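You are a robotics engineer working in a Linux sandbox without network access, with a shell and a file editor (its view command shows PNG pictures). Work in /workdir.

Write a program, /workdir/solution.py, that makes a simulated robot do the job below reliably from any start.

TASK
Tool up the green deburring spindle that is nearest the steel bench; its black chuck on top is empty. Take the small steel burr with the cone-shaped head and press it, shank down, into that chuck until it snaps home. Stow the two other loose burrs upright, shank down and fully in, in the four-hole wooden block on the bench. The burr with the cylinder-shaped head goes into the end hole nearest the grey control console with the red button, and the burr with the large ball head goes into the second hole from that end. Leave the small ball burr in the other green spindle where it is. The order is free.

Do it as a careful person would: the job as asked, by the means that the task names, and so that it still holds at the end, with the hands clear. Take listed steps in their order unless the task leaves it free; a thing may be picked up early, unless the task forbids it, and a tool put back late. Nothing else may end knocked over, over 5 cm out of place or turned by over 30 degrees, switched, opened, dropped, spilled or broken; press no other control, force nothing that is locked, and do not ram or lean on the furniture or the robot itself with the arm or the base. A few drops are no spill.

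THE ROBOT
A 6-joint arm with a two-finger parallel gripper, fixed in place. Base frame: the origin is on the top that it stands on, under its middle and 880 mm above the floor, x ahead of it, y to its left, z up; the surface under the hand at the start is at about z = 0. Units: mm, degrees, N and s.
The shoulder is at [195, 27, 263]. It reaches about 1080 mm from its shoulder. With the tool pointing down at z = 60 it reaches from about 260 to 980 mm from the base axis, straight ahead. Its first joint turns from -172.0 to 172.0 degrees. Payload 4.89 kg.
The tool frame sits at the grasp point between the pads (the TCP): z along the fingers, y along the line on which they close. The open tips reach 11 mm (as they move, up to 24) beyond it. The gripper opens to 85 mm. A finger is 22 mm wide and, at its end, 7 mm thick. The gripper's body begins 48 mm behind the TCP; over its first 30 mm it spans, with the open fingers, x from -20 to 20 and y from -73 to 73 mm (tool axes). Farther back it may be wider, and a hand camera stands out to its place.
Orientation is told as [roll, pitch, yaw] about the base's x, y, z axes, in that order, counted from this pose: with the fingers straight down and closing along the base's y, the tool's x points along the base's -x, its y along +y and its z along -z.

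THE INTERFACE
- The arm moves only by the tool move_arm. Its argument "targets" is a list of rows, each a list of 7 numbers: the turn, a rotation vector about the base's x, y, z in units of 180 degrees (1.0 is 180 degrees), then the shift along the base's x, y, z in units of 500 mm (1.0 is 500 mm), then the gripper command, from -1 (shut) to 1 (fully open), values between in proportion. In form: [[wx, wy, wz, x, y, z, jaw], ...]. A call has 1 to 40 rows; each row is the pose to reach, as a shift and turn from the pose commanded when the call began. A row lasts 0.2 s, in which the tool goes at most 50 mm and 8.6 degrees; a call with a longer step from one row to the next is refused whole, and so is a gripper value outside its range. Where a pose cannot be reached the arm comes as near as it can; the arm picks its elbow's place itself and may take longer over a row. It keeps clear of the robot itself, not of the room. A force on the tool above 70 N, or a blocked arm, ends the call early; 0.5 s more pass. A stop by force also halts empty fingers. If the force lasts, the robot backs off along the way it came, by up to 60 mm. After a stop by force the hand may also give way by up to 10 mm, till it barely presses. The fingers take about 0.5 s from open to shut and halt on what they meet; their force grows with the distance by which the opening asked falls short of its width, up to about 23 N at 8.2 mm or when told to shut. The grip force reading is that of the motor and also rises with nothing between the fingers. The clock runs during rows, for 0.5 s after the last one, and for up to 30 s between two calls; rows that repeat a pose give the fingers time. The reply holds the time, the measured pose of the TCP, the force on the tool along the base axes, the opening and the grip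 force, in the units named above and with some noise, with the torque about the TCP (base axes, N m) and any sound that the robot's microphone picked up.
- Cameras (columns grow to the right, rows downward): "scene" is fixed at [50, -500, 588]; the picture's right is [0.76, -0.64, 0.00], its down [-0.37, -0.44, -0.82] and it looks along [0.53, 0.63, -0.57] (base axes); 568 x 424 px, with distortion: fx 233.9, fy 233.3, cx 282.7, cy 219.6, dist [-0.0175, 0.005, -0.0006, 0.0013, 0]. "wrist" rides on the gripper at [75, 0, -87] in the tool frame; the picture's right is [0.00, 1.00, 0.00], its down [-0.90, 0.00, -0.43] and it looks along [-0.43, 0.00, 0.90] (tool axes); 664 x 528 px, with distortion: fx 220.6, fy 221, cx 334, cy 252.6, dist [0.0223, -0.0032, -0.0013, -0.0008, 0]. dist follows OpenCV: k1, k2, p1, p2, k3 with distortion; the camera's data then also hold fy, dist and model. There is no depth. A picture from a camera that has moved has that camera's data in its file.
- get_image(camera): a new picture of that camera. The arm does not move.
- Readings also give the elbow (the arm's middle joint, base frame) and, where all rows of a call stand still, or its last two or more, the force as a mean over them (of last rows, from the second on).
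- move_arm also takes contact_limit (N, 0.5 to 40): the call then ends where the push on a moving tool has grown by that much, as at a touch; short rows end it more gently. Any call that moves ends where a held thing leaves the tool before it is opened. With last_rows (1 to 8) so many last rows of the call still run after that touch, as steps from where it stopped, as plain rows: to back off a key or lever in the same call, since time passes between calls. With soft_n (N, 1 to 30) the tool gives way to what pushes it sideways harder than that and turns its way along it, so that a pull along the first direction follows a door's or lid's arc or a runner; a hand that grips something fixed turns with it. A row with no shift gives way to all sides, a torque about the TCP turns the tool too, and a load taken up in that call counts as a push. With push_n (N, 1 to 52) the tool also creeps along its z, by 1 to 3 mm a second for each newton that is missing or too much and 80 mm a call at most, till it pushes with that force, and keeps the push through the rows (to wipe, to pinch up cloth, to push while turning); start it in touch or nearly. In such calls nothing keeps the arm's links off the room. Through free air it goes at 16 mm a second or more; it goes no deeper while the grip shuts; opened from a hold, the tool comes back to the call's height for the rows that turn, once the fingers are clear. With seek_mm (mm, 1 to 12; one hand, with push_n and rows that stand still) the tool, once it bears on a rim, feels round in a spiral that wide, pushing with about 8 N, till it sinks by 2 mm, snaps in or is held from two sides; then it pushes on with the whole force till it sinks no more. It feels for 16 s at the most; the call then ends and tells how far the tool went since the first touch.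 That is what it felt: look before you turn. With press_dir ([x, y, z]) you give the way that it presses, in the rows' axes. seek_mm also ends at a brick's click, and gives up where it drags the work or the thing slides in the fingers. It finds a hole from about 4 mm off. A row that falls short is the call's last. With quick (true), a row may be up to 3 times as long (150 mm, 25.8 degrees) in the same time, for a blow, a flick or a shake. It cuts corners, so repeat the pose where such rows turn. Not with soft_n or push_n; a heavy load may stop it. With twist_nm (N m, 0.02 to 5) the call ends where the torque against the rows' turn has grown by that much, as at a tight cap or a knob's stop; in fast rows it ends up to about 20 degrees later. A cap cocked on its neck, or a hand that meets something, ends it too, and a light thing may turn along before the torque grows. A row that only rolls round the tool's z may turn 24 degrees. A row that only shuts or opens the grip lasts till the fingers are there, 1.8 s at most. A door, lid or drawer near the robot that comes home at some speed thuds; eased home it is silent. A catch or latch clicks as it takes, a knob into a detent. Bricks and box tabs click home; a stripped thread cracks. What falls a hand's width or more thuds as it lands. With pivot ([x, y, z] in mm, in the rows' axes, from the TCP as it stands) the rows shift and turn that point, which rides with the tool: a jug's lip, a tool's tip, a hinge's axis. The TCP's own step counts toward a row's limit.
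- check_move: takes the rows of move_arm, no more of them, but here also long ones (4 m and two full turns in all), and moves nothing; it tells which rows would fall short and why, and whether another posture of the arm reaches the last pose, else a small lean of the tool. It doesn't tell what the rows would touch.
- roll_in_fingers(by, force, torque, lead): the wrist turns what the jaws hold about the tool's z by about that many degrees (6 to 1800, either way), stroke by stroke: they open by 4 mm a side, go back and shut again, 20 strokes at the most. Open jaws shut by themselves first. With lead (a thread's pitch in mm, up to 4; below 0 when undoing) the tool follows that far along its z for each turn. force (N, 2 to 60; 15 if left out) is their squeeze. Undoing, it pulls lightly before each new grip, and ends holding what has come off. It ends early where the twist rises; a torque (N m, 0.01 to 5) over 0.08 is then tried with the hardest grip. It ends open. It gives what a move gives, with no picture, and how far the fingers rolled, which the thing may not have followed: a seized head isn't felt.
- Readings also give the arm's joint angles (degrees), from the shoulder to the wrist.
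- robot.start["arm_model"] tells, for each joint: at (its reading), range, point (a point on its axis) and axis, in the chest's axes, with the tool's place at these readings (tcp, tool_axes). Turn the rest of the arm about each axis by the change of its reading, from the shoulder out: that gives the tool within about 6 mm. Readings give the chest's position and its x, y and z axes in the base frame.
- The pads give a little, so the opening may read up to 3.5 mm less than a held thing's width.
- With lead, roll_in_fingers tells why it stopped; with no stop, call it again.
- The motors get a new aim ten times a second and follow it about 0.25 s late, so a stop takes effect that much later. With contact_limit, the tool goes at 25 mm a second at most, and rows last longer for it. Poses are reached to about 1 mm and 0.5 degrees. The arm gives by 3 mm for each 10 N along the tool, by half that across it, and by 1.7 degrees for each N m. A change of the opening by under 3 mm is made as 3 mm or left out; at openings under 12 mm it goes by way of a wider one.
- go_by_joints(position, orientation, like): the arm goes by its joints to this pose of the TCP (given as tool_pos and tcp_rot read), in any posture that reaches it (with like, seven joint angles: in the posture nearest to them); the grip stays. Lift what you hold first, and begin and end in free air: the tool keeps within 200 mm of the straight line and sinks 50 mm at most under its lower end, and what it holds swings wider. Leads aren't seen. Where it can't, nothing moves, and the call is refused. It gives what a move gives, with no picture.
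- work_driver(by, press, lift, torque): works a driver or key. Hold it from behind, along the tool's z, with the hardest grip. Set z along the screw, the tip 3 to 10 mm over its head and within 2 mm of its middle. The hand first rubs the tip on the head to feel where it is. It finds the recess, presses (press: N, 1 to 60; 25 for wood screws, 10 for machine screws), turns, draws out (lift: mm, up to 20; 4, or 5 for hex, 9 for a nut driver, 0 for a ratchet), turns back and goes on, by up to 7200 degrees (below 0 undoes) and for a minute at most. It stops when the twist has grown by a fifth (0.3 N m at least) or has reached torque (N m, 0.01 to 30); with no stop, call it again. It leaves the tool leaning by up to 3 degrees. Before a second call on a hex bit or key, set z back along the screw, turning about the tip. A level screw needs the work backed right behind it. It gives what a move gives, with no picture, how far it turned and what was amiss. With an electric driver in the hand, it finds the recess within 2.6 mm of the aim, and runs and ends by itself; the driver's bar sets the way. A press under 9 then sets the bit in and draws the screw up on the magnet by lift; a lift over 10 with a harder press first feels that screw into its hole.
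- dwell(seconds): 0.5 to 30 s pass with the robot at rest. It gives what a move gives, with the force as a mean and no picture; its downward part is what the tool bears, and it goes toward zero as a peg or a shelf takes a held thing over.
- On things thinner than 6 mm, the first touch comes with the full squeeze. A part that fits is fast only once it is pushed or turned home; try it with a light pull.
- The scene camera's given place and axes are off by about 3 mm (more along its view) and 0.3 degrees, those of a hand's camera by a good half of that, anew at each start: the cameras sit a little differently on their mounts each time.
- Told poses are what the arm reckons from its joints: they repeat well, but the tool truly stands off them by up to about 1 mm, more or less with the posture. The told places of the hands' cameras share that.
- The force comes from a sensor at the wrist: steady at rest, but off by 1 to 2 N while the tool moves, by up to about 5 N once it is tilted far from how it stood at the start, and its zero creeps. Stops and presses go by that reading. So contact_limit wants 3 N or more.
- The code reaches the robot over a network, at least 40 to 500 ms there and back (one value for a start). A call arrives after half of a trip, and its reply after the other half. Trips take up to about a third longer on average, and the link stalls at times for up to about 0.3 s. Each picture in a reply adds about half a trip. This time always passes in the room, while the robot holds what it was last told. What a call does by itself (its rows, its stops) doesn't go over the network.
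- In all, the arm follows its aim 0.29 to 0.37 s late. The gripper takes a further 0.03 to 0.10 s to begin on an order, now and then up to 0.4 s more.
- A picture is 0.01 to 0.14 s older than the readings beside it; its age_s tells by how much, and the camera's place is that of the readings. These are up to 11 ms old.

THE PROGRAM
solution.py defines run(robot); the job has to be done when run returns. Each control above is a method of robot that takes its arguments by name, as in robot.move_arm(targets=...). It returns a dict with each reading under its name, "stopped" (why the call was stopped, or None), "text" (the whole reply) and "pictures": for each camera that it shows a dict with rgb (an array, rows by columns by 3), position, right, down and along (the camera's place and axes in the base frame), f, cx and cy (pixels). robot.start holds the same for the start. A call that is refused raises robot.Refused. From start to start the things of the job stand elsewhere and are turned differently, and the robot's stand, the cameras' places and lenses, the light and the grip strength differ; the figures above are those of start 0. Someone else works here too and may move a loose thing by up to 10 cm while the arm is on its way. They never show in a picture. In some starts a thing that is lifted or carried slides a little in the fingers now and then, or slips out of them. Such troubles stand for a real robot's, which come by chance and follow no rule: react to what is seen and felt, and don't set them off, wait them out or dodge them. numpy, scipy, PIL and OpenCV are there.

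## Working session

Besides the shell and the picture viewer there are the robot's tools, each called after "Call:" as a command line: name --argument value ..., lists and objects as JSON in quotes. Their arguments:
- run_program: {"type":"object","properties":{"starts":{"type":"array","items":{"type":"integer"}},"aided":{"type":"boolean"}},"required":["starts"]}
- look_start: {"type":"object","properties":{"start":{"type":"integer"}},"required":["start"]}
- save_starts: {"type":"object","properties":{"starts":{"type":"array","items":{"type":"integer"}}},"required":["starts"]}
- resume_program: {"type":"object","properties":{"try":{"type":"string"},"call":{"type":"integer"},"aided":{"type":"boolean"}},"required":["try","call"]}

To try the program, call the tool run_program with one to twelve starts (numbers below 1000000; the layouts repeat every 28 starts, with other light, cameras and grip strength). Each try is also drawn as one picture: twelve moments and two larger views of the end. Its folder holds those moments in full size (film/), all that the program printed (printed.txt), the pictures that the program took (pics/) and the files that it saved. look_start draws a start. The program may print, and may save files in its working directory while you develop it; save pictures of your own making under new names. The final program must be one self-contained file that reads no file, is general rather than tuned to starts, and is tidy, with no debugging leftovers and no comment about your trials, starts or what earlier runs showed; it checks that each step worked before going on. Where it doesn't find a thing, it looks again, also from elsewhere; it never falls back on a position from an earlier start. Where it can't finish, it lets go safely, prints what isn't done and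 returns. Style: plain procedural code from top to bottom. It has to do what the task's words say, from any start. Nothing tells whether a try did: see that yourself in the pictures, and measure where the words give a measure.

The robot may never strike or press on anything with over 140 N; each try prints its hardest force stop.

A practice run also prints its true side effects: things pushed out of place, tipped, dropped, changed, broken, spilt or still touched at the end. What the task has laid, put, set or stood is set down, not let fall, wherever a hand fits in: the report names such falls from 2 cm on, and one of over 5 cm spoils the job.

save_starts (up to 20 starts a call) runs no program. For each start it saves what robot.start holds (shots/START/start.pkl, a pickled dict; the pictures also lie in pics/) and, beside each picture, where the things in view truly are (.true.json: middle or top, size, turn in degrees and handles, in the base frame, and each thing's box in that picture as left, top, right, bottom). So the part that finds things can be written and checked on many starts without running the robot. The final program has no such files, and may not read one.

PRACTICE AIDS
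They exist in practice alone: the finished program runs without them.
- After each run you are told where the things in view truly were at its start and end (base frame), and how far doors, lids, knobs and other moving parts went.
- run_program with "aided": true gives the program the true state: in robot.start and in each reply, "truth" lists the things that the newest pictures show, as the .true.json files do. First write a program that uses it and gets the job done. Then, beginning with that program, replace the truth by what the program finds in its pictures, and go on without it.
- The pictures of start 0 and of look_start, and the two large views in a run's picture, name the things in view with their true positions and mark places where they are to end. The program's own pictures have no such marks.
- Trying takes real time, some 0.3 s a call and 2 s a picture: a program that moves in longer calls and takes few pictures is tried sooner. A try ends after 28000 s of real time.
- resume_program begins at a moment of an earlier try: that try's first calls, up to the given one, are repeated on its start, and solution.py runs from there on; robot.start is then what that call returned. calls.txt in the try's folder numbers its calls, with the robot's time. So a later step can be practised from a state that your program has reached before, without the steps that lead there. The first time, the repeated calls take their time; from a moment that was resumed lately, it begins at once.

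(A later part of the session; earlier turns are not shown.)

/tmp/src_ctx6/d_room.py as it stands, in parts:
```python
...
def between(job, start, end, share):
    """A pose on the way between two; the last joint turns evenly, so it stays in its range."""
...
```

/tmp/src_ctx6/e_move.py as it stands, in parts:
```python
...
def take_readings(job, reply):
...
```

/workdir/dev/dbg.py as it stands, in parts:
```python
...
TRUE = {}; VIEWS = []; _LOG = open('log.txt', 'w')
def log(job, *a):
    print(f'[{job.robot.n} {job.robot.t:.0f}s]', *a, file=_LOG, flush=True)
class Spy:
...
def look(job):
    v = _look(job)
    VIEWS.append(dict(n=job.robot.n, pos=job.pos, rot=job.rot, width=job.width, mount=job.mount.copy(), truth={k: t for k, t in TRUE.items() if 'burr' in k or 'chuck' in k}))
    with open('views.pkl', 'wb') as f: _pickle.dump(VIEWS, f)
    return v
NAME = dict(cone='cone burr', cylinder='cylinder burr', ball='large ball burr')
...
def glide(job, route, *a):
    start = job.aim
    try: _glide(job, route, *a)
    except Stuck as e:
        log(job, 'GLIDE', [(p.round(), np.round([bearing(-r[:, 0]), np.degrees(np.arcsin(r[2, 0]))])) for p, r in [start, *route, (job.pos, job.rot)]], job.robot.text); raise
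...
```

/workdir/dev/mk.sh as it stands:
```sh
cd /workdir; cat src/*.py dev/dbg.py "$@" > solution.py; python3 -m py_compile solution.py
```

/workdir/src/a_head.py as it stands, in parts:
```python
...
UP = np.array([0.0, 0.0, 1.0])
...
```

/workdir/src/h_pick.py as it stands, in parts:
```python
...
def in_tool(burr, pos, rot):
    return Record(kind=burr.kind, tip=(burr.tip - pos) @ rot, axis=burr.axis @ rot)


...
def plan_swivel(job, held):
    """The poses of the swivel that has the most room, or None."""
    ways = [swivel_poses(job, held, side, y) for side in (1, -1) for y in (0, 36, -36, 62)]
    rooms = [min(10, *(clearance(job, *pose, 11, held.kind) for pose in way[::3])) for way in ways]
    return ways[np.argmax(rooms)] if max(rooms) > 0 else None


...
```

```bash
cd /workdir; for s in 8 7; do echo == $s; grep -v -E "sight|GLIDE" runs/045_start$s/log.txt | cut -c1-170; done
```

```text
== 8
[36 105s] chuck [334.08 271.72 281.6 ]
[36 105s] TRY 15 0.2 [ 10.  -24.8] slant 100
[47 123s] touched 26.2 [-0.5 -0.5  0.4] planned 26.8
[48 124s] backed 26.1 [-0.1 -0.7  0.9]
[49 126s]  grasp cylinder True 9.9 20.3 1.6
[50 126s] W gripped [23.  -0.3 17.4] 87 9.9 z 26.7
[52 128s] W lifted [23. -0. 17.] 87 9.9 z 46.4
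[54 134s] W dwelt [23. -0. 17.] 87 9.9 z 46.4
[56 140s] W dwelt [23.7 -0.7 16.8] 87 9.9 z 46.4
[57] !! stopped in row 10: the held thing left the tool; the commanded pose is now the measured one [] [-1.0, -1.7, 0.5] [370.3, -71.1, 59.9] 0.0
[57 143s] stuck the cylinder burr slipped out of the fingers
[70 186s] REFOUND cylinder (0.88, array([-86.,  27.,   5.]), 170) true (array([-71.,  25.,   4.]), 87)
[70 186s] TRY 0 0.2 [-6.8 -6.8] slant 86
[80 215s] touched 23.9 [-1.4 -0.2  0.4] planned 24.5
[81 216s] backed 23.9 [-1.3 -0.1  0.5]
[82 218s]  grasp cylinder True 9.9 19.4 0.2
[83 218s] W gripped [14.9 -0.5 20.4] 87 9.9 z 24.3
[85 220s] W lifted [14.5 -0.1 20.5] 87 9.9 z 45.4
[87 226s] W dwelt [14.5 -0.1 20.5] 87 9.9 z 45.4
[89 232s] W dwelt [14.5 -0.1 20.5] 87 9.9 z 45.4
[91 236s] W turned [15.1 -0.2 20.5] 46 9.9 z 61.4
[93 242s] W dwelt [15.1 -0.2 20.5] 46 9.9 z 61.4
[93 242s] stuck no room for the hand where it is to go
[106 288s] REFOUND cylinder (0.92, array([51., 54.,  8.]), 19) true (array([39., 50., 18.]), 125)
[106 288s] TRY 15 -0.8 [10.   4.4] slant 141
[117 307s] touched 27.4 [-0.4  0.2  0.5] planned 29.9
[118 309s] backed 26.4 [-0.4  0.1  0.5]
[119 310s]  grasp cylinder True 9.9 17.7 2.9
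[120 310s] W gripped [16.3  0.3  5. ] 125 9.9 z 27.1
[122 313s] W lifted [16.5  0.3  5.3] 125 9.9 z 46.4
[124 319s] W dwelt [16.5  0.3  5.3] 125 9.9 z 46.4
[126 324s] W dwelt [16.5  0.3  5.3] 125 9.9 z 46.4
== 7
[42 134s] chuck [ 94.97 378.62 281.6 ]
[42 134s] TRY 15 0.2 [10.   8.9] slant 102
[53 154s] touched 26.0 [0.4 0.  0.7] planned 25.6
[54 156s] backed 26.0 [ 0.4 -0.1  0.3]
[55 157s]  grasp cylinder True 10.0 21.0 1.5
[56 157s] W gripped [23.2 -0.5 15.8] 88 10.0 z 26.3
[58 160s] W lifted [23.4 -1.  16.5] 88 10.0 z 46.0
[60 166s] W dwelt [23.4 -1.  16.5] 88 10.0 z 46.0
[62 172s] W dwelt [23.4 -0.  16.5] 88 10.0 z 46.0
[64 176s] W turned [23.  -0.3 15.6] 46 10.0 z 63.8
[66 182s] W dwelt [23.  -0.3 15.6] 46 10.0 z 63.8
[68 186s] W back [23.5 -0.7 15.9] 88 10.0 z 46.5
[71 195s] TRY 0 0.2 [10 10] slant 87
[82 210s] touched 24.0 [0.4 0.4 0.7] planned 23.5
[83 211s] backed 24.0 [0.4 0.2 0.5]
[84 213s]  grasp cylinder True 10.0 21.0 0.2
[85 213s] W gripped [15.7 -0.4 20.8] 87 10.0 z 24.9
[87 215s] W lifted [16.  -0.2 20.4] 87 10.0 z 44.5
[89 221s] W dwelt [16.  -0.2 20.4] 87 10.0 z 44.5
[91 227s] W dwelt [16.  -0.2 20.4] 87 10.0 z 44.5
[92] !! stopped in row 13: the held thing left the tool; the commanded pose is now the measured one [] [0.5, -0.8, 0.2] [365.0, 172.2, 60.6] 0.0
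[92 231s] stuck the cylinder burr slipped out of the fingers
[105 274s] REFOUND cylinder (0.9, array([-71.,  -0.,   4.]), -176) true (array([-55.,   2.,   4.]), 87)
[105 274s] TRY 15 -0.8 [10 10] slant 103
[117 302s] touched 26.0 [ 0.5 -0.1  0.5] planned 24.7
[118 304s] backed 26.0 [ 0.6 -0.1  0.8]
[119] !! stopped in row 4: the force on the tool passed its limit at 70 N (the readings are from after the stop); the commanded pose is now the measured one [] [0.6, -0.1
[119 306s]  grasp cylinder True 10.0 22.3 -0.1
[120 306s] W gripped [22.8 -0.2 16.1] 90 10.0 z 26.4
[122 308s] W lifted [23.1 -0.5 16.3] 90 10.0 z 46.7
[124 314s] W dwelt [23.1 -0.5 16.3] 90 10.0 z 46.7
[126 320s] W dwelt [23.1 -0.5 16.3] 90 10.0 z 46.7
[128 326s] W turned [23.  -0.1 15.8] 46 10.0 z 63.9
[130 332s] W dwelt [23.  -0.1 15.8] 46 10.0 z 63.9
[131] !! stopped in row 16: the held thing left the tool; the commanded pose is now the measured one [] [0.5, -0.6, -0.1] [383.1, 124.7, 100.3] 0.0
[131 336s] stuck the cylinder burr slipped out of the fingers
[144 378s] REFOUND cylinder (0.88, array([-87., -15.,   5.]), 172) true (array([-71., -16.,   4.]), 87)
[144 378s] TRY 0 -0.8 [10 10] slant 87
[156 408s] touched 24.0 [ 0.  -0.2  0.7] planned 23.3
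[157 409s] backed 24.0 [ 0.  -0.3  0.7]
[158 411s]  grasp cylinder True 10.0 20.6 3.9
[159 411s] W gripped [15.4 -0.6 20.3] 87 10.0 z 24.3
[161 414s] W lifted [15.7 -0.2 20. ] 87 10.0 z 43.0
[163 420s] W dwelt [15.7 -0.2 20. ] 87 10.0 z 43.0
[165 426s] W dwelt [15.7 -0.2 20. ] 87 10.0 z 43.0
[167 430s] W turned [15.4  0.1 20.4] 45 10.0 z 61.4
[169 436s] W dwelt [15.4  0.1 20.4] 45 10.0 z 61.4
[171 440s] W back [16.  -0.3 20.3] 87 10.0 z 43.3
[174 449s] TRY -15 0.2 [10 10] slant 72
[185 464s] touched 25.7 [ 0.  -0.3 -0.1] planned 25.9
[186 465s] backed 25.9 [ 0.2 -0.3 -0.1]
[187 467s]  grasp cylinder True 10.0 21.4 2.5
[188 467s] W gripped [ 7.2 -0.4 25.8] 87 10.0 z 27.0
[190 469s] W lifted [ 7.4 -0.  24.9] 87 10.0 z 46.1
[192 475s] W dwelt [ 7.4 -0.  24.9] 87 10.0 z 46.1
[194 481s] W dwelt [ 7.4 -0.  24.9] 87 10.0 z 46.1
[196 486s] W turned [ 7.   0.3 25.4] 45 10.0 z 61.8
[198 491s] W dwelt [ 7.   0.3 25.4] 45 10.0 z 61.8
[200 496s] W back [ 7.5 -0.4 25. ] 87 10.0 z 46.2
[203 504s] TRY -15 -0.8 [10 10] slant 72
[214 519s] touched 26.3 [ 0.6 -0.3 -0.1] planned 26.0
[215 520s] backed 26.2 [ 1.5 -0.3  0. ]
[216 522s]  grasp cylinder True 10.0 20.8 3.6
[217 522s] W gripped [ 7.5 -0.5 25.1] 87 10.0 z 26.4
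[219 525s] W lifted [ 8.3  0.  25.4] 87 10.0 z 45.5
[221 531s] W dwelt [ 8.3  0.  25.4] 87 10.0 z 45.5
[223 537s] W dwelt [ 8.3  0.  25.4] 87 10.0 z 45.5
[224] !! stopped in row 11: the held thing left the tool; the commanded pose is now the measured one [] [0.1, -0.5, 0.4] [368.9, 168.5, 58.4] 0.0
[224 540s] stuck the cylinder burr slipped out of the fingers
```

```bash
cd /workdir; sed -n '50,60p' runs/045_start8/calls.txt | cut -c1-200; ls runs/045_start8; grep GLIDE runs/045_start8/log.txt runs/045_start7/log.txt | cut -c1-420; cat dev/off.py | head -40
```

```text
50 126.0 s get_image
51 128.3 s move_arm
52 128.4 s get_image
53 134.1 s dwell
54 134.2 s get_image
55 139.9 s dwell
56 140.0 s get_image
57 142.8 s move_arm
58 151.7 s move_arm
59 155.7 s move_arm
60 157.9 s move_arm
calls.txt
film
film.png
job.pkl
log.txt
pics
printed.txt
solution.py
views.pkl
runs/045_start8/log.txt:[57 143s] GLIDE [(array([333., -91.,  47.]), array([-135.,  -15.])), (array([380., -65.,  64.]), array([-135.,  -55.])), (array([370., -71.,  60.]), array([-135.,  -47.]))] ['tcp_rot: [0.0, -46.7, -134.9]', 'joint angles: [-10.8, 26.6, 0.0, 132.4, 128.3, 127.1, 134.6]', 'elbow: [247.9, -28.9, 643.0]', "joints allow a turn about the tool's z of: [40.0, -310.0]", 'stopped in row 10: the held thi
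runs/045_start7/log.txt:[92 231s] GLIDE [(array([351., 124.,  45.]), array([-90.,   0.])), (array([366., 174.,  62.]), array([-90., -42.])), (array([365., 172.,  61.]), array([-90., -40.]))] ['tcp_rot: [0.4, -40.0, -90.1]', 'joint angles: [29.7, 25.6, 0.0, 131.9, 135.3, 124.1, 126.5]', 'elbow: [216.0, 96.9, 645.9]', "joints allow a turn about the tool's z of: [40.0, -300.0]", 'stopped in row 13: the held thing left t
runs/045_start7/log.txt:[131 336s] GLIDE [(array([366., 175.,  64.]), array([-90., -59.])), (array([386., 120., 110.]), array([-87., -15.])), (array([365., 147.,  46.]), array([-87., -15.])), (array([383., 125., 100.]), array([-87., -15.]))] ['tcp_rot: [0.1, -14.8, -86.8]', 'joint angles: [9.0, 8.4, 0.0, 143.8, 150.8, 104.8, 96.0]', 'elbow: [120.0, 17.0, 683.0]', "joints allow a turn about the tool's z of: [80.0, -27
runs/045_start7/log.txt:[224 540s] GLIDE [(array([381., 135.,  46.]), array([-97.,  15.])), (array([366., 176.,  61.]), array([-90., -27.])), (array([369., 168.,  58.]), array([-91., -20.]))] ['tcp_rot: [0.7, -19.7, -90.8]', 'joint angles: [19.4, 18.9, 0.0, 140.9, 153.4, 108.7, 111.2]', 'elbow: [188.0, 51.9, 664.9]', "joints allow a turn about the tool's z of: [60.0, -280.0]", 'stops so far: 1, the hardest at 70 N', 
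import json,glob,os,sys
import numpy as np, cv2
G={}
for f in sorted(glob.glob('/workdir/src/*.py')):
    exec(compile(open(f).read(),f,'exec'),globals())
MOUNT=np.array([[0,1,0],[-.9025,0,-.4306],[-.4306,0,.9025]])
def lv(f,width=85.,offset=None):
    c=json.load(open(f.replace('.png','.json'))); c['rgb']=cv2.imread(f)[:,:,::-1].copy()
    if 'scene' in f: return make_view(c)
    A=np.array([c['right'],c['down'],c['along']]); R=A.T@MOUNT; p=np.array(c['position'])-R@CAMERA_IN_TOOL
    v=make_view(c,p,R,width)
    if offset is not None: mount_camera(v,np.array(offset))
    return v
def draw(v,b,k=5,half=(45,60),floor=None,mask=True):
    u0,v0=(project(v,b.tip+25*b.axis)-half).round().astype(int)
    M=np.array([[k,0,-u0*k+(k-1)/2],[0,k,-v0*k+(k-1)/2]],float)
    im=cv2.warpAffine((255*(v.rgb[:,:,::-1]/255.)**.7).astype(np.uint8),M,(2*half[0]*k,2*half[1]*k),flags=cv2.INTER_CUBIC)
    if mask:
        m=cv2.warpAffine(v.free,M,(2*half[0]*k,2*half[1]*k),flags=cv2.INTER_NEAREST)
        im[cv2.morphologyEx(m,cv2.MORPH_GRADIENT,np.ones((2,2),np.uint8))>0]=(255,128,0)
    P,N=burr_outline(v,b.kind,b.tip,b.axis,floor)
    for p in project(v,P): cv2.circle(im,tuple((M@[*p,1]).round().astype(int).tolist()),1,(0,255,0),-1)
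    cv2.putText(im,f'{b.kind} {b.support:.2f}',(2,14),0,.5,(0,0,255))
    return im
def sheet(ims,cols,out='/tmp/a.png'):
    ims=list(ims)
    while len(ims)%cols: ims.append(ims[0]*0)
    cv2.imwrite(out,np.vstack([np.hstack(ims[i:i+cols]) for i in range(0,len(ims),cols)]))
np.set_printoptions(precision=2,suppress=True,linewidth=200)
import pickle
def load_run(d):
    V=pickle.load(open(d+'/views.pkl','rb')); fs=sorted(glob.glob(d+'/pics/*wrist.png'),key=lambda f:int(os.path.basename(f).split('_')[0]))[1:]
    job=Record(**pickle.load(open(d+'/job.pkl','rb'))) if os.path.exists(d+'/job.pkl') else None
    out=[]
    for m,f in zip(V,fs):
        c=json.load(open(f.replace('.png','.json'))); c['rgb']=cv2.imread(f)[:,:,::-1].copy()
        v=make_view(c,m['pos'],m['rot'],m['width']); mount_camera(v,V[-1]['mount']); v.meta=m; v.file=f; out.append(v)
    return job,out
```

```bash
cd /workdir; for d in runs/03[4-9]_* runs/04[0-2]_* runs/044_*; do echo -n "${d##*/}: "; grep -E "grasp .* True|gauge|left the tool|straighten \[" $d/log.txt | grep -v GLIDE | awk '/grasp/{printf " | %s", substr($4,1,3); g=0; next} /left the/{printf " LOST"; next} /straighten/{printf " str"; g=0; next} /gauge/{ if(!g){ s=$0; sub(/.*tip \[/,"",s); sub(/\].*/,"",s); n=split(s,a," "); printf " (%d,%d)", a[1], a[3]; g=1}}'; echo; done | cut -c1-200
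```

```text
034_start0:  | bal (-8,52) | con (-3,47) | cyl str (12,60) | cyl (9,53)
034_start3:  | bal (-9,53) | con (0,48) | cyl str (-7,61) | cyl (10,53)
034_start4:  | bal (9,52) | con (0,48) | cyl str (21,59)
034_start6:  | bal LOST | bal str (10,57) | con (-7,48) str | cyl str (8,56) | con str (9,52)
035_start0: 
036_start0:  | bal (10,53) | con (8,47) | cyl LOST | cyl str (10,55)
036_start16:  | bal (10,52) | con (8,48) | cyl str (19,60)
036_start21:  | con (7,48) | bal (16,52) | cyl str (8,53)
036_start23:  | con (8,47) | bal (9,52) | cyl str (8,56)
036_start27:  | con (7,47) | cyl str (9,59) | bal str (5,52) str str | bal str (12,56)
036_start6:  | bal (8,52) | con (7,48) | cyl str (7,57)
037_start27:  LOST
038_start1:  | bal (9,52) | con (8,48) | cyl str (21,59)
038_start11:  | bal LOST | con (7,48) | bal str (12,55) | cyl str LOST | cyl str (8,59)
038_start15:  | bal (9,53) | con (8,47) | cyl str (22,57)
038_start26:  | bal (9,52) | con LOST | cyl LOST | cyl str (9,55) | con LOST | con str (8,51)
038_start7:  | bal LOST | con (7,47) | cyl str (11,58)
038_start9:  | bal (10,52) | con (8,47) | cyl str (8,61)
039_start2:  | bal LOST | cyl LOST | con | cyl | con | cyl | con | con LOST
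039_start5:  | bal | cyl | con | bal | cyl | con LOST | cyl LOST | cyl
040_start2: 
041_start2: 
042_start2:  | bal | cyl | con | con
042_start5:  | bal | cyl | con | bal | cyl | con | con | bal | cyl LOST | con | con | bal | cyl | con | con
044_start10:  | bal (10,52) | con (8,47) | cyl str (12,58)
044_start12:  | bal (10,51) | con (7,48) | cyl str (10,59)
044_start13:  | bal (10,53) | con (8,47) | cyl str (8,52)
044_start14:  | bal (9,52) LOST | con LOST | con (12,47) LOST | cyl str (8,57) | con str (6,52) | bal (21,52)
044_start2:  | bal (10,52) | con LOST | con (7,47) | cyl str (12,58)
044_start5:  | bal (10,52) | con (8,47) | cyl LOST | cyl str (9,51)
044_start7:  | bal (9,52) | con (7,47) | cyl str (12,55)
044_start8:  | bal (7,53) | con (8,47) | cyl LOST | cyl LOST | cyl str (4,59) LOST | cyl LOST | cyl LOST | cyl str (8,57)
```

```bash
cd /workdir; cp runs/045_start8/job.pkl /tmp/job8.pkl; cat > dev/hold2.py <<'EOF'
def where(job, tag):
    look(job); t = TRUE[NAME['cylinder']]
    log(job, 'W', tag, ((np.array(t['centre']) - job.pos) @ job.rot).round(1), t.get('tilt'), job.width, 'pos', job.pos, job.force)
def run(robot):
    robot = Spy(robot); job = Record(**_pickle.loads(JOB)); job.robot = robot
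    take_readings(job, robot.start); job.aim = job.pos, job.rot; job.opening = 0.0
    burr = job.burrs.pop('cylinder')
    job.held = in_tool(burr, job.pos - 20 * UP, job.rot)
    goal = plan_swivel(job, job.held)[0]; start = job.aim
    try:
        for share in np.arange(1, 9) / 8:
            glide(job, [between(job, start, goal, share)]); where(job, share)
        for _ in range(3):
            glide(job, [start], 22.); where(job, 'back')
            glide(job, [goal], 22.); where(job, 'goal')
    except Stuck as e: log(job, e)
EOF
python3 -c "print('JOB =', repr(open('/tmp/job8.pkl','rb').read()))" > /tmp/jobblob.py; sh dev/mk.sh /tmp/jobblob.py dev/hold2.py
```

```text
(no output)
```

Call:
resume_program --try "045_start8" --call 56 --aided true

```text
start 8: the program ran to its end; ended at 147 s after 7 calls; force stops 0; side effects: none; picture: runs/046_start8/film.png
truly, at the start (base frame, mm): near spindle chuck middle [334.0, 271.0, 273.0], turned to 0.0 degrees (shut 0.0, open 360.0); cylinder burr middle [346.0, -78.0, 4.0], turned -45.0 degrees; fourth burr hole top [452.0, -70.0, 8.0], turned -45.0 degrees; large ball burr middle [200.0, -283.0, 23.0], turned 139.0 degrees; third burr hole top [426.0, -44.0, 8.0], turned -45.0 degrees; near spindle switch middle [484.0, -174.0, 110.0], turned to 0.0 degrees (shut 0.0, open 80.0); far spindle switch middle [537.0, -227.0, 110.0], turned to 0.0 degrees (shut 0.0, open 80.0); console emergency stop button middle [743.0, -318.0, 250.0], slid to 0.0 (shut 0.0, open 6.0); near brush switch middle [590.0, -280.0, 110.0], turned to 0.0 degrees (shut 0.0, open 80.0)
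truly, at the end (base frame, mm): near spindle chuck middle [334.0, 271.0, 273.0], turned to 0.0 degrees (shut 0.0, open 360.0); cylinder burr middle [353.0, -78.0, 4.0], turned -43.0 degrees; fourth burr hole top [452.0, -70.0, 8.0], turned -45.0 degrees; large ball burr middle [200.0, -283.0, 23.0], turned 139.0 degrees; third burr hole top [426.0, -44.0, 8.0], turned -45.0 degrees; cone burr middle [375.0, 7.0, 33.0], turned -45.0 degrees; near spindle switch middle [484.0, -174.0, 110.0], turned to 0.0 degrees (shut 0.0, open 80.0); far spindle switch middle [537.0, -227.0, 110.0], turned to 0.0 degrees (shut 0.0, open 80.0); near brush switch middle [590.0, -280.0, 110.0], turned to 0.0 degrees (shut 0.0, open 80.0); green parts tray middle [470.0, -413.0, 20.0], turned -46.0 degrees; near spindle nose middle [334.0, 271.0, 204.0], turned to 0.0 degrees (shut -4.0, open 4.0); far brush switch middle [643.0, -333.0, 110.0], turned to 0.0 degrees (shut 0.0, open 80.0); finished casting middle [573.0, -445.0, 27.0], turned -47.0 degrees
truly, parts that move: near spindle chuck turns from 0 (shut) to 360 (open) degrees: 0 at the start, 0 to 0 on the way, 0 at the end; near spindle switch turns from 0 (shut) to 80 (open) degrees: 0 at the start, 0 to 0 on the way, 0 at the end; far spindle switch turns from 0 (shut) to 80 (open) degrees: 0 at the start, 0 to 0 on the way, 0 at the end; console emergency stop button slides from 0 (shut) to 6 (open) mm: 0 at the start, 0 to 0 on the way, 0 at the end; near brush switch turns from 0 (shut) to 80 (open) degrees: 0 at the start, 0 to 0 on the way, 0 at the end; near spindle nose turns from -4 (shut) to 4 (open) degrees: 0 at the start, 0 to 0 on the way, 0 at the end; far brush switch turns from 0 (shut) to 80 (open) degrees: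 0 at the start, 0 to 0 on the way, 0 at the end; reset button slides from 0 (shut) to 4 (open) mm: -0 at the start, -0 to -0 on the way, -0 at the end
```

```bash
cd /workdir; cut -c1-200 runs/046_start8/log.txt; ls runs/046_start8/pics; python3 - <<'EOF'
import cv2,glob,numpy as np
fs=sorted(glob.glob('/workdir/runs/046_start8/pics/*wrist.png'))[-4:]
ims=[cv2.resize((255*(cv2.imread(f)[220:340,274:394]/255.)**.6).astype(np.uint8),None,fx=3,fy=3,interpolation=cv2.INTER_CUBIC) for f in fs]
cv2.imwrite('/tmp/a.png',np.hstack(ims))
EOF
```

```text
[2 142s] W 0.125 [23.4  0.1 16.8] 82 9.9 pos [339.5 -88.5  48.8] [-1.  -1.   0.1]
[4 144s] W 0.25 [23.6 -0.2 17.5] 77 9.9 pos [344.4 -85.1  50.9] [-0.8 -1.3  0.2]
[6 145s] W 0.375 [23.4 -0.2 16.1] 71 9.9 pos [350.6 -82.7  52.7] [-0.9 -1.2 -0.3]
[7] !! stopped in row 4: the held thing left the tool; the commanded pose is now the measured one [] [-1.1, -1.8, 0.3] [356.0, -79.4, 56.1] 0.0
[7 147s] GLIDE [(array([351., -82.,  53.]), array([-135.,  -30.])), (array([356., -79.,  55.]), array([-135.,  -35.])), (array([356., -79.,  56.]), array([-134.,  -35.]))] ['tcp_rot: [-0.2, -35.3, -13
[7 147s] the cylinder burr slipped out of the fingers
073_wrist.json
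073_wrist.png
076_wrist.json
076_wrist.png
078_wrist.json
078_wrist.png
080_wrist.json
080_wrist.png
```

View /tmp/a.png

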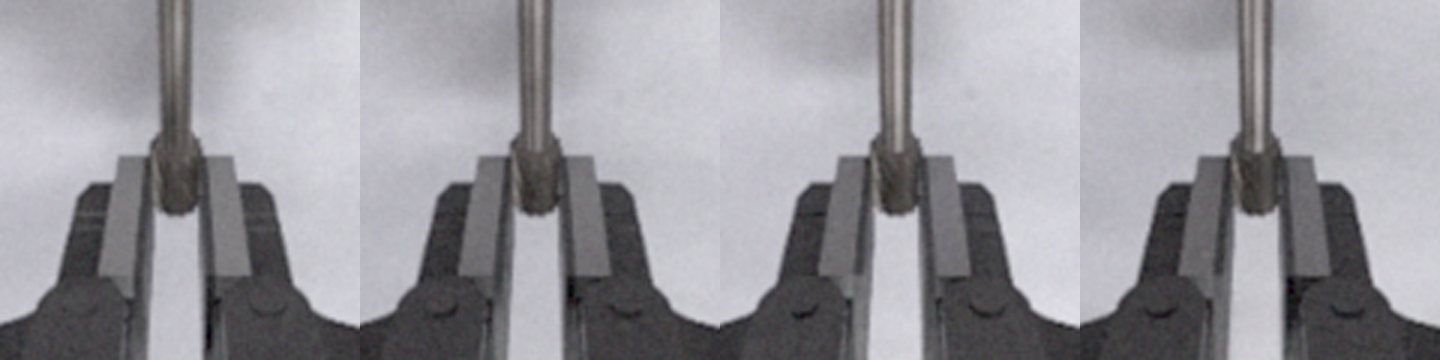

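```bash
cd /workdir; sh dev/mk.sh
```

```text
(no output)
```

Call:
run_program --starts '[45,46,47,48,50,52,53,56]' --aided true

```text
start 45: the program ran to its end; ended at 511 s after 255 calls; force stops 0; side effects: none; picture: runs/047_start45/film.png
truly, at the start (base frame, mm): near spindle chuck middle [334.0, 271.0, 273.0], turned to 0.0 degrees (shut 0.0, open 360.0); cylinder burr middle [346.0, -78.0, 4.0], turned -45.0 degrees; fourth burr hole top [452.0, -70.0, 8.0], turned -45.0 degrees; large ball burr middle [264.0, -285.0, 23.0], turned -123.0 degrees; third burr hole top [426.0, -44.0, 8.0], turned -45.0 degrees; near spindle switch middle [484.0, -174.0, 110.0], turned to 0.0 degrees (shut 0.0, open 80.0); far spindle switch middle [537.0, -227.0, 110.0], turned to 0.0 degrees (shut 0.0, open 80.0); console emergency stop button middle [743.0, -318.0, 250.0], slid to 0.0 (shut 0.0, open 6.0); near brush switch middle [590.0, -280.0, 110.0], turned to 0.0 degrees (shut 0.0, open 80.0)
truly, at the end (base frame, mm): cylinder burr middle [452.0, -70.0, 32.0], turned 173.0 degrees; fourth burr hole top [452.0, -70.0, 8.0], turned -45.0 degrees; large ball burr middle [426.0, -45.0, 31.0], turned 61.0 degrees; third burr hole top [426.0, -44.0, 8.0], turned -45.0 degrees; near spindle switch middle [484.0, -174.0, 110.0], turned to 0.0 degrees (shut 0.0, open 80.0); far spindle switch middle [537.0, -227.0, 110.0], turned to 0.0 degrees (shut 0.0, open 80.0); near brush switch middle [590.0, -280.0, 110.0], turned to 0.0 degrees (shut 0.0, open 80.0); far brush switch middle [643.0, -333.0, 110.0], turned to 0.0 degrees (shut 0.0, open 80.0)
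truly, parts that move: near spindle chuck turns from 0 (shut) to 360 (open) degrees: 0 at the start, -1.2 to 0 on the way, -1.1 at the end; near spindle switch turns from 0 (shut) to 80 (open) degrees: 0 at the start, 0 to 0 on the way, 0 at the end; far spindle switch turns from 0 (shut) to 80 (open) degrees: 0 at the start, 0 to 0 on the way, 0 at the end; console emergency stop button slides from 0 (shut) to 6 (open) mm: 0 at the start, 0 to 0 on the way, 0 at the end; near brush switch turns from 0 (shut) to 80 (open) degrees: 0 at the start, 0 to 0 on the way, 0 at the end; near spindle nose turns from -4 (shut) to 4 (open) degrees: 0 at the start, -0.3 to 0.3 on the way, 0 at the end; far brush switch turns from 0 (shut) to 80 (open) degrees: 0 at the start, 0 to 0 on the way, 0 at the end; far spindle nose turns from -4 (shut) to 4 (open) degrees: 0 at the start, 0 to 0 on the way, 0 at the end
the cylinder burr slipped out of the fingers

start 46: the program ran to its end; ended at 734 s after 326 calls; force stops 0; side effects: none; picture: runs/047_start46/film.png
truly, at the start (base frame, mm): near spindle chuck middle [428.0, -94.0, 273.0], turned to 0.0 degrees (shut 0.0, open 360.0); cylinder burr middle [189.0, -350.0, 4.0], turned -90.0 degrees; fourth burr hole top [270.0, -419.0, 8.0], turned -90.0 degrees; large ball burr middle [129.0, -312.0, 23.0], turned 3.0 degrees; third burr hole top [270.0, -383.0, 8.0], turned -90.0 degrees; small ball burr middle [780.0, -85.0, 284.0], turned -90.0 degrees; far spindle chuck middle [780.0, -85.0, 267.0], turned to 0.0 degrees (shut 0.0, open 360.0); far spindle nose middle [780.0, -85.0, 201.0], turned to 0.0 degrees (shut -4.0, open 4.0); near spindle nose middle [428.0, -94.0, 204.0], turned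 to 0.0 degrees (shut -4.0, open 4.0)
truly, at the end (base frame, mm): near spindle chuck middle [428.0, -95.0, 273.0], turned to -2.1 degrees (shut 0.0, open 360.0); cylinder burr middle [270.0, -419.0, 32.0], turned -16.0 degrees; fourth burr hole top [270.0, -419.0, 8.0], turned -90.0 degrees; large ball burr middle [270.0, -383.0, 31.0], turned -172.0 degrees; third burr hole top [270.0, -383.0, 8.0], turned -90.0 degrees; near spindle switch middle [219.0, -515.0, 110.0], turned to 0.0 degrees (shut 0.0, open 80.0); near spindle nose middle [428.0, -95.0, 204.0], turned to 0.0 degrees (shut -4.0, open 4.0); cone burr middle [428.0, -95.0, 289.0], turned 119.0 degrees; far spindle switch middle [219.0, -590.0, 110.0], turned to 0.0 degrees (shut 0.0, open 80.0); near brush switch middle [219.0, -665.0, 110.0], turned to 0.0 degrees (shut 0.0, open 80.0)
truly, parts that move: near spindle chuck turns from 0 (shut) to 360 (open) degrees: 0 at the start, -2.3 to 0.5 on the way, -2.1 at the end; far spindle chuck turns from 0 (shut) to 360 (open) degrees: 0 at the start, 0 to 0 on the way, 0 at the end; far spindle nose turns from -4 (shut) to 4 (open) degrees: 0 at the start, 0 to 0 on the way, 0 at the end; near spindle nose turns from -4 (shut) to 4 (open) degrees: 0 at the start, 0 to 0.4 on the way, 0 at the end; near spindle switch turns from 0 (shut) to 80 (open) degrees: 0 at the start, 0 to 0 on the way, 0 at the end; far spindle switch turns from 0 (shut) to 80 (open) degrees: 0 at the start, 0 to 0 on the way, 0 at the end; near brush switch turns from 0 (shut) to 80 (open) degrees: 0 at the start, 0 to 0 on the way, 0 at the end; far brush switch turns from 0 (shut) to 80 (open) degrees: 0 at the start, 0 to 0 on the way, 0 at the end
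the ball burr slipped out of the fingers
the ball burr slipped out of the fingers
the cylinder burr slipped out of the fingers
the cylinder burr slipped out of the fingers

start 47: the program ran to its end; ended at 455 s after 232 calls; force stops 0; side effects: none; picture: runs/047_start47/film.png
truly, at the start (base frame, mm): near spindle chuck middle [428.0, -45.0, 273.0], turned to 0.0 degrees (shut 0.0, open 360.0); cylinder burr middle [189.0, -300.0, 4.0], turned -90.0 degrees; fourth burr hole top [270.0, -369.0, 8.0], turned -90.0 degrees; large ball burr middle [289.0, -222.0, 23.0], turned -167.0 degrees; third burr hole top [270.0, -333.0, 8.0], turned -90.0 degrees; near spindle nose middle [428.0, -45.0, 204.0], turned to 0.0 degrees (shut -4.0, open 4.0); far spindle chuck middle [780.0, -35.0, 267.0], turned to 0.0 degrees (shut 0.0, open 360.0); far spindle nose middle [780.0, -35.0, 201.0], turned to 0.0 degrees (shut -4.0, open 4.0)
truly, at the end (base frame, mm): near spindle chuck middle [428.0, -45.0, 273.0], turned to -1.5 degrees (shut 0.0, open 360.0); cylinder burr middle [270.0, -369.0, 32.0], turned 32.0 degrees; fourth burr hole top [270.0, -369.0, 8.0], turned -90.0 degrees; large ball burr middle [269.0, -334.0, 31.0], turned 113.0 degrees; third burr hole top [270.0, -333.0, 8.0], turned -90.0 degrees; near spindle switch middle [219.0, -465.0, 110.0], turned to 0.0 degrees (shut 0.0, open 80.0); near spindle nose middle [428.0, -45.0, 204.0], turned to -0.0 degrees (shut -4.0, open 4.0); cone burr middle [428.0, -45.0, 289.0], turned -136.0 degrees; far spindle switch middle [219.0, -540.0, 110.0], turned to 0.0 degrees (shut 0.0, open 80.0); near brush switch middle [219.0, -615.0, 110.0], turned to 0.0 degrees (shut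 0.0, open 80.0)
truly, parts that move: near spindle chuck turns from 0 (shut) to 360 (open) degrees: 0 at the start, -1.6 to 0.1 on the way, -1.5 at the end; near spindle nose turns from -4 (shut) to 4 (open) degrees: 0 at the start, -0.1 to 0.3 on the way, -0 at the end; far spindle chuck turns from 0 (shut) to 360 (open) degrees: 0 at the start, 0 to 0 on the way, 0 at the end; far spindle nose turns from -4 (shut) to 4 (open) degrees: 0 at the start, 0 to 0 on the way, 0 at the end; near spindle switch turns from 0 (shut) to 80 (open) degrees: 0 at the start, 0 to 0 on the way, 0 at the end; far spindle switch turns from 0 (shut) to 80 (open) degrees: 0 at the start, 0 to 0 on the way, 0 at the end; near brush switch turns from 0 (shut) to 80 (open) degrees: 0 at the start, 0 to 0 on the way, 0 at the end; far brush switch turns from 0 (shut) to 80 (open) degrees: 0 at the start, 0 to 0 on the way, 0 at the end

start 48: the program ran to its end; ended at 450 s after 193 calls; force stops 0; side effects: none; picture: runs/047_start48/film.png
truly, at the start (base frame, mm): near spindle chuck middle [428.0, -45.0, 273.0], turned to 0.0 degrees (shut 0.0, open 360.0); cylinder burr middle [189.0, -300.0, 4.0], turned -90.0 degrees; fourth burr hole top [270.0, -369.0, 8.0], turned -90.0 degrees; large ball burr middle [103.0, -343.0, 23.0], turned -49.0 degrees; third burr hole top [270.0, -333.0, 8.0], turned -90.0 degrees; near spindle nose middle [428.0, -45.0, 204.0], turned to 0.0 degrees (shut -4.0, open 4.0); small ball burr middle [780.0, -35.0, 284.0], turned -90.0 degrees; far spindle chuck middle [780.0, -35.0, 267.0], turned to 0.0 degrees (shut 0.0, open 360.0)
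truly, at the end (base frame, mm): cylinder burr middle [270.0, -369.0, 32.0], turned -180.0 degrees; fourth burr hole top [270.0, -369.0, 8.0], turned -90.0 degrees; large ball burr middle [269.0, -334.0, 31.0], turned 103.0 degrees; third burr hole top [270.0, -333.0, 8.0], turned -90.0 degrees; near spindle switch middle [219.0, -465.0, 110.0], turned to 0.0 degrees (shut 0.0, open 80.0); far spindle switch middle [219.0, -540.0, 110.0], turned to 0.0 degrees (shut 0.0, open 80.0); near brush switch middle [219.0, -615.0, 110.0], turned to 0.0 degrees (shut 0.0, open 80.0)
truly, parts that move: near spindle chuck turns from 0 (shut) to 360 (open) degrees: 0 at the start, -0.3 to 0 on the way, -0.3 at the end; near spindle nose turns from -4 (shut) to 4 (open) degrees: 0 at the start, -0.2 to 0.2 on the way, 0 at the end; far spindle chuck turns from 0 (shut) to 360 (open) degrees: 0 at the start, 0 to 0 on the way, 0 at the end; near spindle switch turns from 0 (shut) to 80 (open) degrees: 0 at the start, 0 to 0 on the way, 0 at the end; far spindle switch turns from 0 (shut) to 80 (open) degrees: 0 at the start, 0 to 0 on the way, 0 at the end; near brush switch turns from 0 (shut) to 80 (open) degrees: 0 at the start, 0 to 0 on the way, 0 at the end; far brush switch turns from 0 (shut) to 80 (open) degrees: 0 at the start, 0 to 0 on the way, 0 at the end; console emergency stop button slides from 0 (shut) to 6 (open) mm: 0 at the start, 0 to 0 on the way, 0 at the end

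start 50: the program ran to its end; ended at 512 s after 243 calls; force stops 0; side effects: none; picture: runs/047_start50/film.png
truly, at the start (base frame, mm): near spindle chuck middle [95.0, 378.0, 273.0], turned to 0.0 degrees (shut 0.0, open 360.0); cylinder burr middle [350.0, 139.0, 4.0], turned 0.0 degrees; fourth burr hole top [419.0, 220.0, 8.0], turned 0.0 degrees; large ball burr middle [421.0, -61.0, 23.0], turned -17.0 degrees; third burr hole top [383.0, 220.0, 8.0], turned 0.0 degrees; near spindle switch middle [515.0, 169.0, 110.0], turned to 0.0 degrees (shut 0.0, open 80.0); near spindle nose middle [95.0, 378.0, 204.0], turned to 0.0 degrees (shut -4.0, open 4.0); far spindle switch middle [590.0, 169.0, 110.0], turned to 0.0 degrees (shut 0.0, open 80.0)
truly, at the end (base frame, mm): near spindle chuck middle [94.0, 378.0, 273.0], turned to -4.7 degrees (shut 0.0, open 360.0); cylinder burr middle [418.0, 220.0, 32.0], turned 122.0 degrees; fourth burr hole top [419.0, 220.0, 8.0], turned 0.0 degrees; large ball burr middle [383.0, 220.0, 31.0], turned 79.0 degrees; third burr hole top [383.0, 220.0, 8.0], turned 0.0 degrees; near spindle switch middle [515.0, 169.0, 110.0], turned to 0.0 degrees (shut 0.0, open 80.0); near spindle nose middle [94.0, 378.0, 204.0], turned to -0.0 degrees (shut -4.0, open 4.0); far spindle switch middle [590.0, 169.0, 110.0], turned to 0.0 degrees (shut 0.0, open 80.0); near brush switch middle [665.0, 169.0, 110.0], turned to 0.0 degrees (shut 0.0, open 80.0); far brush switch middle [740.0, 169.0, 110.0], turned to 0.0 degrees (shut 0.0, open 80.0)
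truly, parts that move: near spindle chuck turns from 0 (shut) to 360 (open) degrees: 0 at the start, -4.9 to 0.4 on the way, -4.7 at the end; near spindle switch turns from 0 (shut) to 80 (open) degrees: 0 at the start, 0 to 0 on the way, 0 at the end; near spindle nose turns from -4 (shut) to 4 (open) degrees: 0 at the start, -0.3 to 0.4 on the way, -0 at the end; far spindle switch turns from 0 (shut) to 80 (open) degrees: 0 at the start, 0 to 0 on the way, 0 at the end; near brush switch turns from 0 (shut) to 80 (open) degrees: 0 at the start, 0 to 0 on the way, 0 at the end; console emergency stop button slides from 0 (shut) to 6 (open) mm: 0 at the start, 0 to 0 on the way, 0 at the end; far brush switch turns from 0 (shut) to 80 (open) degrees: 0 at the start, 0 to 0 on the way, 0 at the end; far spindle nose turns from -4 (shut) to 4 (open) degrees: 0 at the start, 0 to 0 on the way, 0 at the end

start 52: the program ran to its end; ended at 475 s after 264 calls; force stops 0; side effects: none; picture: runs/047_start52/film.png
truly, at the start (base frame, mm): near spindle chuck middle [334.0, 201.0, 273.0], turned to 0.0 degrees (shut 0.0, open 360.0); cylinder burr middle [346.0, -149.0, 4.0], turned -45.0 degrees; fourth burr hole top [452.0, -141.0, 8.0], turned -45.0 degrees; large ball burr middle [278.0, -336.0, 23.0], turned -37.0 degrees; third burr hole top [426.0, -115.0, 8.0], turned -45.0 degrees; near spindle switch middle [484.0, -245.0, 110.0], turned to 0.0 degrees (shut 0.0, open 80.0); far spindle switch middle [537.0, -298.0, 110.0], turned to 0.0 degrees (shut 0.0, open 80.0); near brush switch middle [590.0, -351.0, 110.0], turned to 0.0 degrees (shut 0.0, open 80.0)
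truly, at the end (base frame, mm): cylinder burr middle [452.0, -141.0, 32.0], turned -115.0 degrees; fourth burr hole top [452.0, -141.0, 8.0], turned -45.0 degrees; large ball burr middle [427.0, -115.0, 31.0], turned 99.0 degrees; third burr hole top [426.0, -115.0, 8.0], turned -45.0 degrees; near spindle switch middle [484.0, -245.0, 110.0], turned to 0.0 degrees (shut 0.0, open 80.0); far spindle switch middle [537.0, -298.0, 110.0], turned to 0.0 degrees (shut 0.0, open 80.0); near brush switch middle [590.0, -351.0, 110.0], turned to 0.0 degrees (shut 0.0, open 80.0); far brush switch middle [643.0, -404.0, 110.0], turned to 0.0 degrees (shut 0.0, open 80.0)
truly, parts that move: near spindle chuck turns from 0 (shut) to 360 (open) degrees: 0 at the start, 0 to 1.9 on the way, 1.9 at the end; near spindle switch turns from 0 (shut) to 80 (open) degrees: 0 at the start, 0 to 0 on the way, 0 at the end; far spindle switch turns from 0 (shut) to 80 (open) degrees: 0 at the start, 0 to 0 on the way, 0 at the end; near brush switch turns from 0 (shut) to 80 (open) degrees: 0 at the start, 0 to 0 on the way, 0 at the end; near spindle nose turns from -4 (shut) to 4 (open) degrees: 0 at the start, -0.2 to 0.4 on the way, 0 at the end; console emergency stop button slides from 0 (shut) to 6 (open) mm: 0 at the start, 0 to 0 on the way, 0 at the end; far brush switch turns from 0 (shut) to 80 (open) degrees: 0 at the start, 0 to 0 on the way, 0 at the end; far spindle nose turns from -4 (shut) to 4 (open) degrees: 0 at the start, 0 to 0 on the way, 0 at the end

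start 53: the program ran to its end; ended at 1230 s after 519 calls; force stops 0; side effects: none; picture: runs/047_start53/film.png
truly, at the start (base frame, mm): near spindle chuck middle [95.0, 378.0, 273.0], turned to 0.0 degrees (shut 0.0, open 360.0); cylinder burr middle [350.0, 139.0, 4.0], turned 0.0 degrees; fourth burr hole top [419.0, 220.0, 8.0], turned 0.0 degrees; large ball burr middle [330.0, -54.0, 23.0], turned 120.0 degrees; third burr hole top [383.0, 220.0, 8.0], turned 0.0 degrees; small ball burr middle [85.0, 730.0, 284.0], turned 0.0 degrees; far spindle chuck middle [85.0, 730.0, 267.0], turned to 0.0 degrees (shut 0.0, open 360.0); far spindle nose middle [85.0, 730.0, 201.0], turned to 0.0 degrees (shut -4.0, open 4.0); near spindle nose middle [95.0, 378.0, 204.0], turned to 0.0 degrees (shut -4.0, open 4.0)
truly, at the end (base frame, mm): near spindle chuck middle [94.0, 378.0, 273.0], turned to -7.0 degrees (shut 0.0, open 360.0); cylinder burr middle [419.0, 220.0, 32.0], turned 122.0 degrees; fourth burr hole top [419.0, 220.0, 8.0], turned 0.0 degrees; large ball burr middle [383.0, 220.0, 31.0], turned 120.0 degrees; third burr hole top [383.0, 220.0, 8.0], turned 0.0 degrees; near spindle switch middle [515.0, 169.0, 110.0], turned to 0.0 degrees (shut 0.0, open 80.0); near spindle nose middle [94.0, 378.0, 204.0], turned to -0.0 degrees (shut -4.0, open 4.0); far spindle switch middle [590.0, 169.0, 110.0], turned to 0.0 degrees (shut 0.0, open 80.0); near brush switch middle [665.0, 169.0, 110.0], turned to 0.0 degrees (shut 0.0, open 80.0); far brush switch middle [740.0, 169.0, 110.0], turned to 0.0 degrees (shut 0.0, open 80.0)
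truly, parts that move: near spindle chuck turns from 0 (shut) to 360 (open) degrees: 0 at the start, -7 to 0 on the way, -7 at the end; far spindle chuck turns from 0 (shut) to 360 (open) degrees: 0 at the start, 0 to 0 on the way, 0 at the end; far spindle nose turns from -4 (shut) to 4 (open) degrees: 0 at the start, 0 to 0 on the way, 0 at the end; near spindle nose turns from -4 (shut) to 4 (open) degrees: 0 at the start, -0.5 to 0.5 on the way, -0 at the end; near spindle switch turns from 0 (shut) to 80 (open) degrees: 0 at the start, 0 to 0 on the way, 0 at the end; far spindle switch turns from 0 (shut) to 80 (open) degrees: 0 at the start, 0 to 0 on the way, 0 at the end; near brush switch turns from 0 (shut) to 80 (open) degrees: 0 at the start, 0 to 0 on the way, 0 at the end; far brush switch turns from 0 (shut) to 80 (open) degrees: 0 at the start, 0 to 0 on the way, 0 at the end
no room to set the cone burr in as it is held

start 56: the program ran to its end; ended at 773 s after 343 calls; force stops 0; side effects: none; picture: runs/047_start56/film.png
truly, at the start (base frame, mm): near spindle chuck middle [428.0, -45.0, 273.0], turned to 0.0 degrees (shut 0.0, open 360.0); cylinder burr middle [189.0, -300.0, 4.0], turned -90.0 degrees; fourth burr hole top [270.0, -369.0, 8.0], turned -90.0 degrees; large ball burr middle [178.0, -267.0, 23.0], turned 109.0 degrees; third burr hole top [270.0, -333.0, 8.0], turned -90.0 degrees; near spindle nose middle [428.0, -45.0, 204.0], turned to 0.0 degrees (shut -4.0, open 4.0)
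truly, at the end (base frame, mm): near spindle chuck middle [428.0, -45.0, 273.0], turned to -1.6 degrees (shut 0.0, open 360.0); cylinder burr middle [269.0, -369.0, 32.0], turned -145.0 degrees; fourth burr hole top [270.0, -369.0, 8.0], turned -90.0 degrees; large ball burr middle [270.0, -333.0, 31.0], turned 102.0 degrees; third burr hole top [270.0, -333.0, 8.0], turned -90.0 degrees; near spindle switch middle [219.0, -465.0, 110.0], turned to 0.0 degrees (shut 0.0, open 80.0); near spindle nose middle [428.0, -45.0, 204.0], turned to -0.0 degrees (shut -4.0, open 4.0); cone burr middle [428.0, -45.0, 289.0], turned -31.0 degrees; far spindle switch middle [219.0, -540.0, 110.0], turned to 0.0 degrees (shut 0.0, open 80.0); near brush switch middle [219.0, -615.0, 110.0], turned to 0.0 degrees (shut 0.0, open 80.0)
truly, parts that move: near spindle chuck turns from 0 (shut) to 360 (open) degrees: 0 at the start, -1.7 to 0 on the way, -1.6 at the end; near spindle nose turns from -4 (shut) to 4 (open) degrees: 0 at the start, -0.1 to 0.4 on the way, -0 at the end; near spindle switch turns from 0 (shut) to 80 (open) degrees: 0 at the start, 0 to 0 on the way, 0 at the end; far spindle switch turns from 0 (shut) to 80 (open) degrees: 0 at the start, 0 to 0 on the way, 0 at the end; console emergency stop button slides from 0 (shut) to 6 (open) mm: 0 at the start, 0 to 0 on the way, 0 at the end; near brush switch turns from 0 (shut) to 80 (open) degrees: 0 at the start, 0 to 0 on the way, 0 at the end; far brush switch turns from 0 (shut) to 80 (open) degrees: 0 at the start, 0 to 0 on the way, 0 at the end; reset button slides from 0 (shut) to 4 (open) mm: -0 at the start, -0 to -0 on the way, -0 at the end
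the ball burr slipped out of the fingers
the cone burr slipped out of the fingers
the cone burr slipped out of the fingers
```

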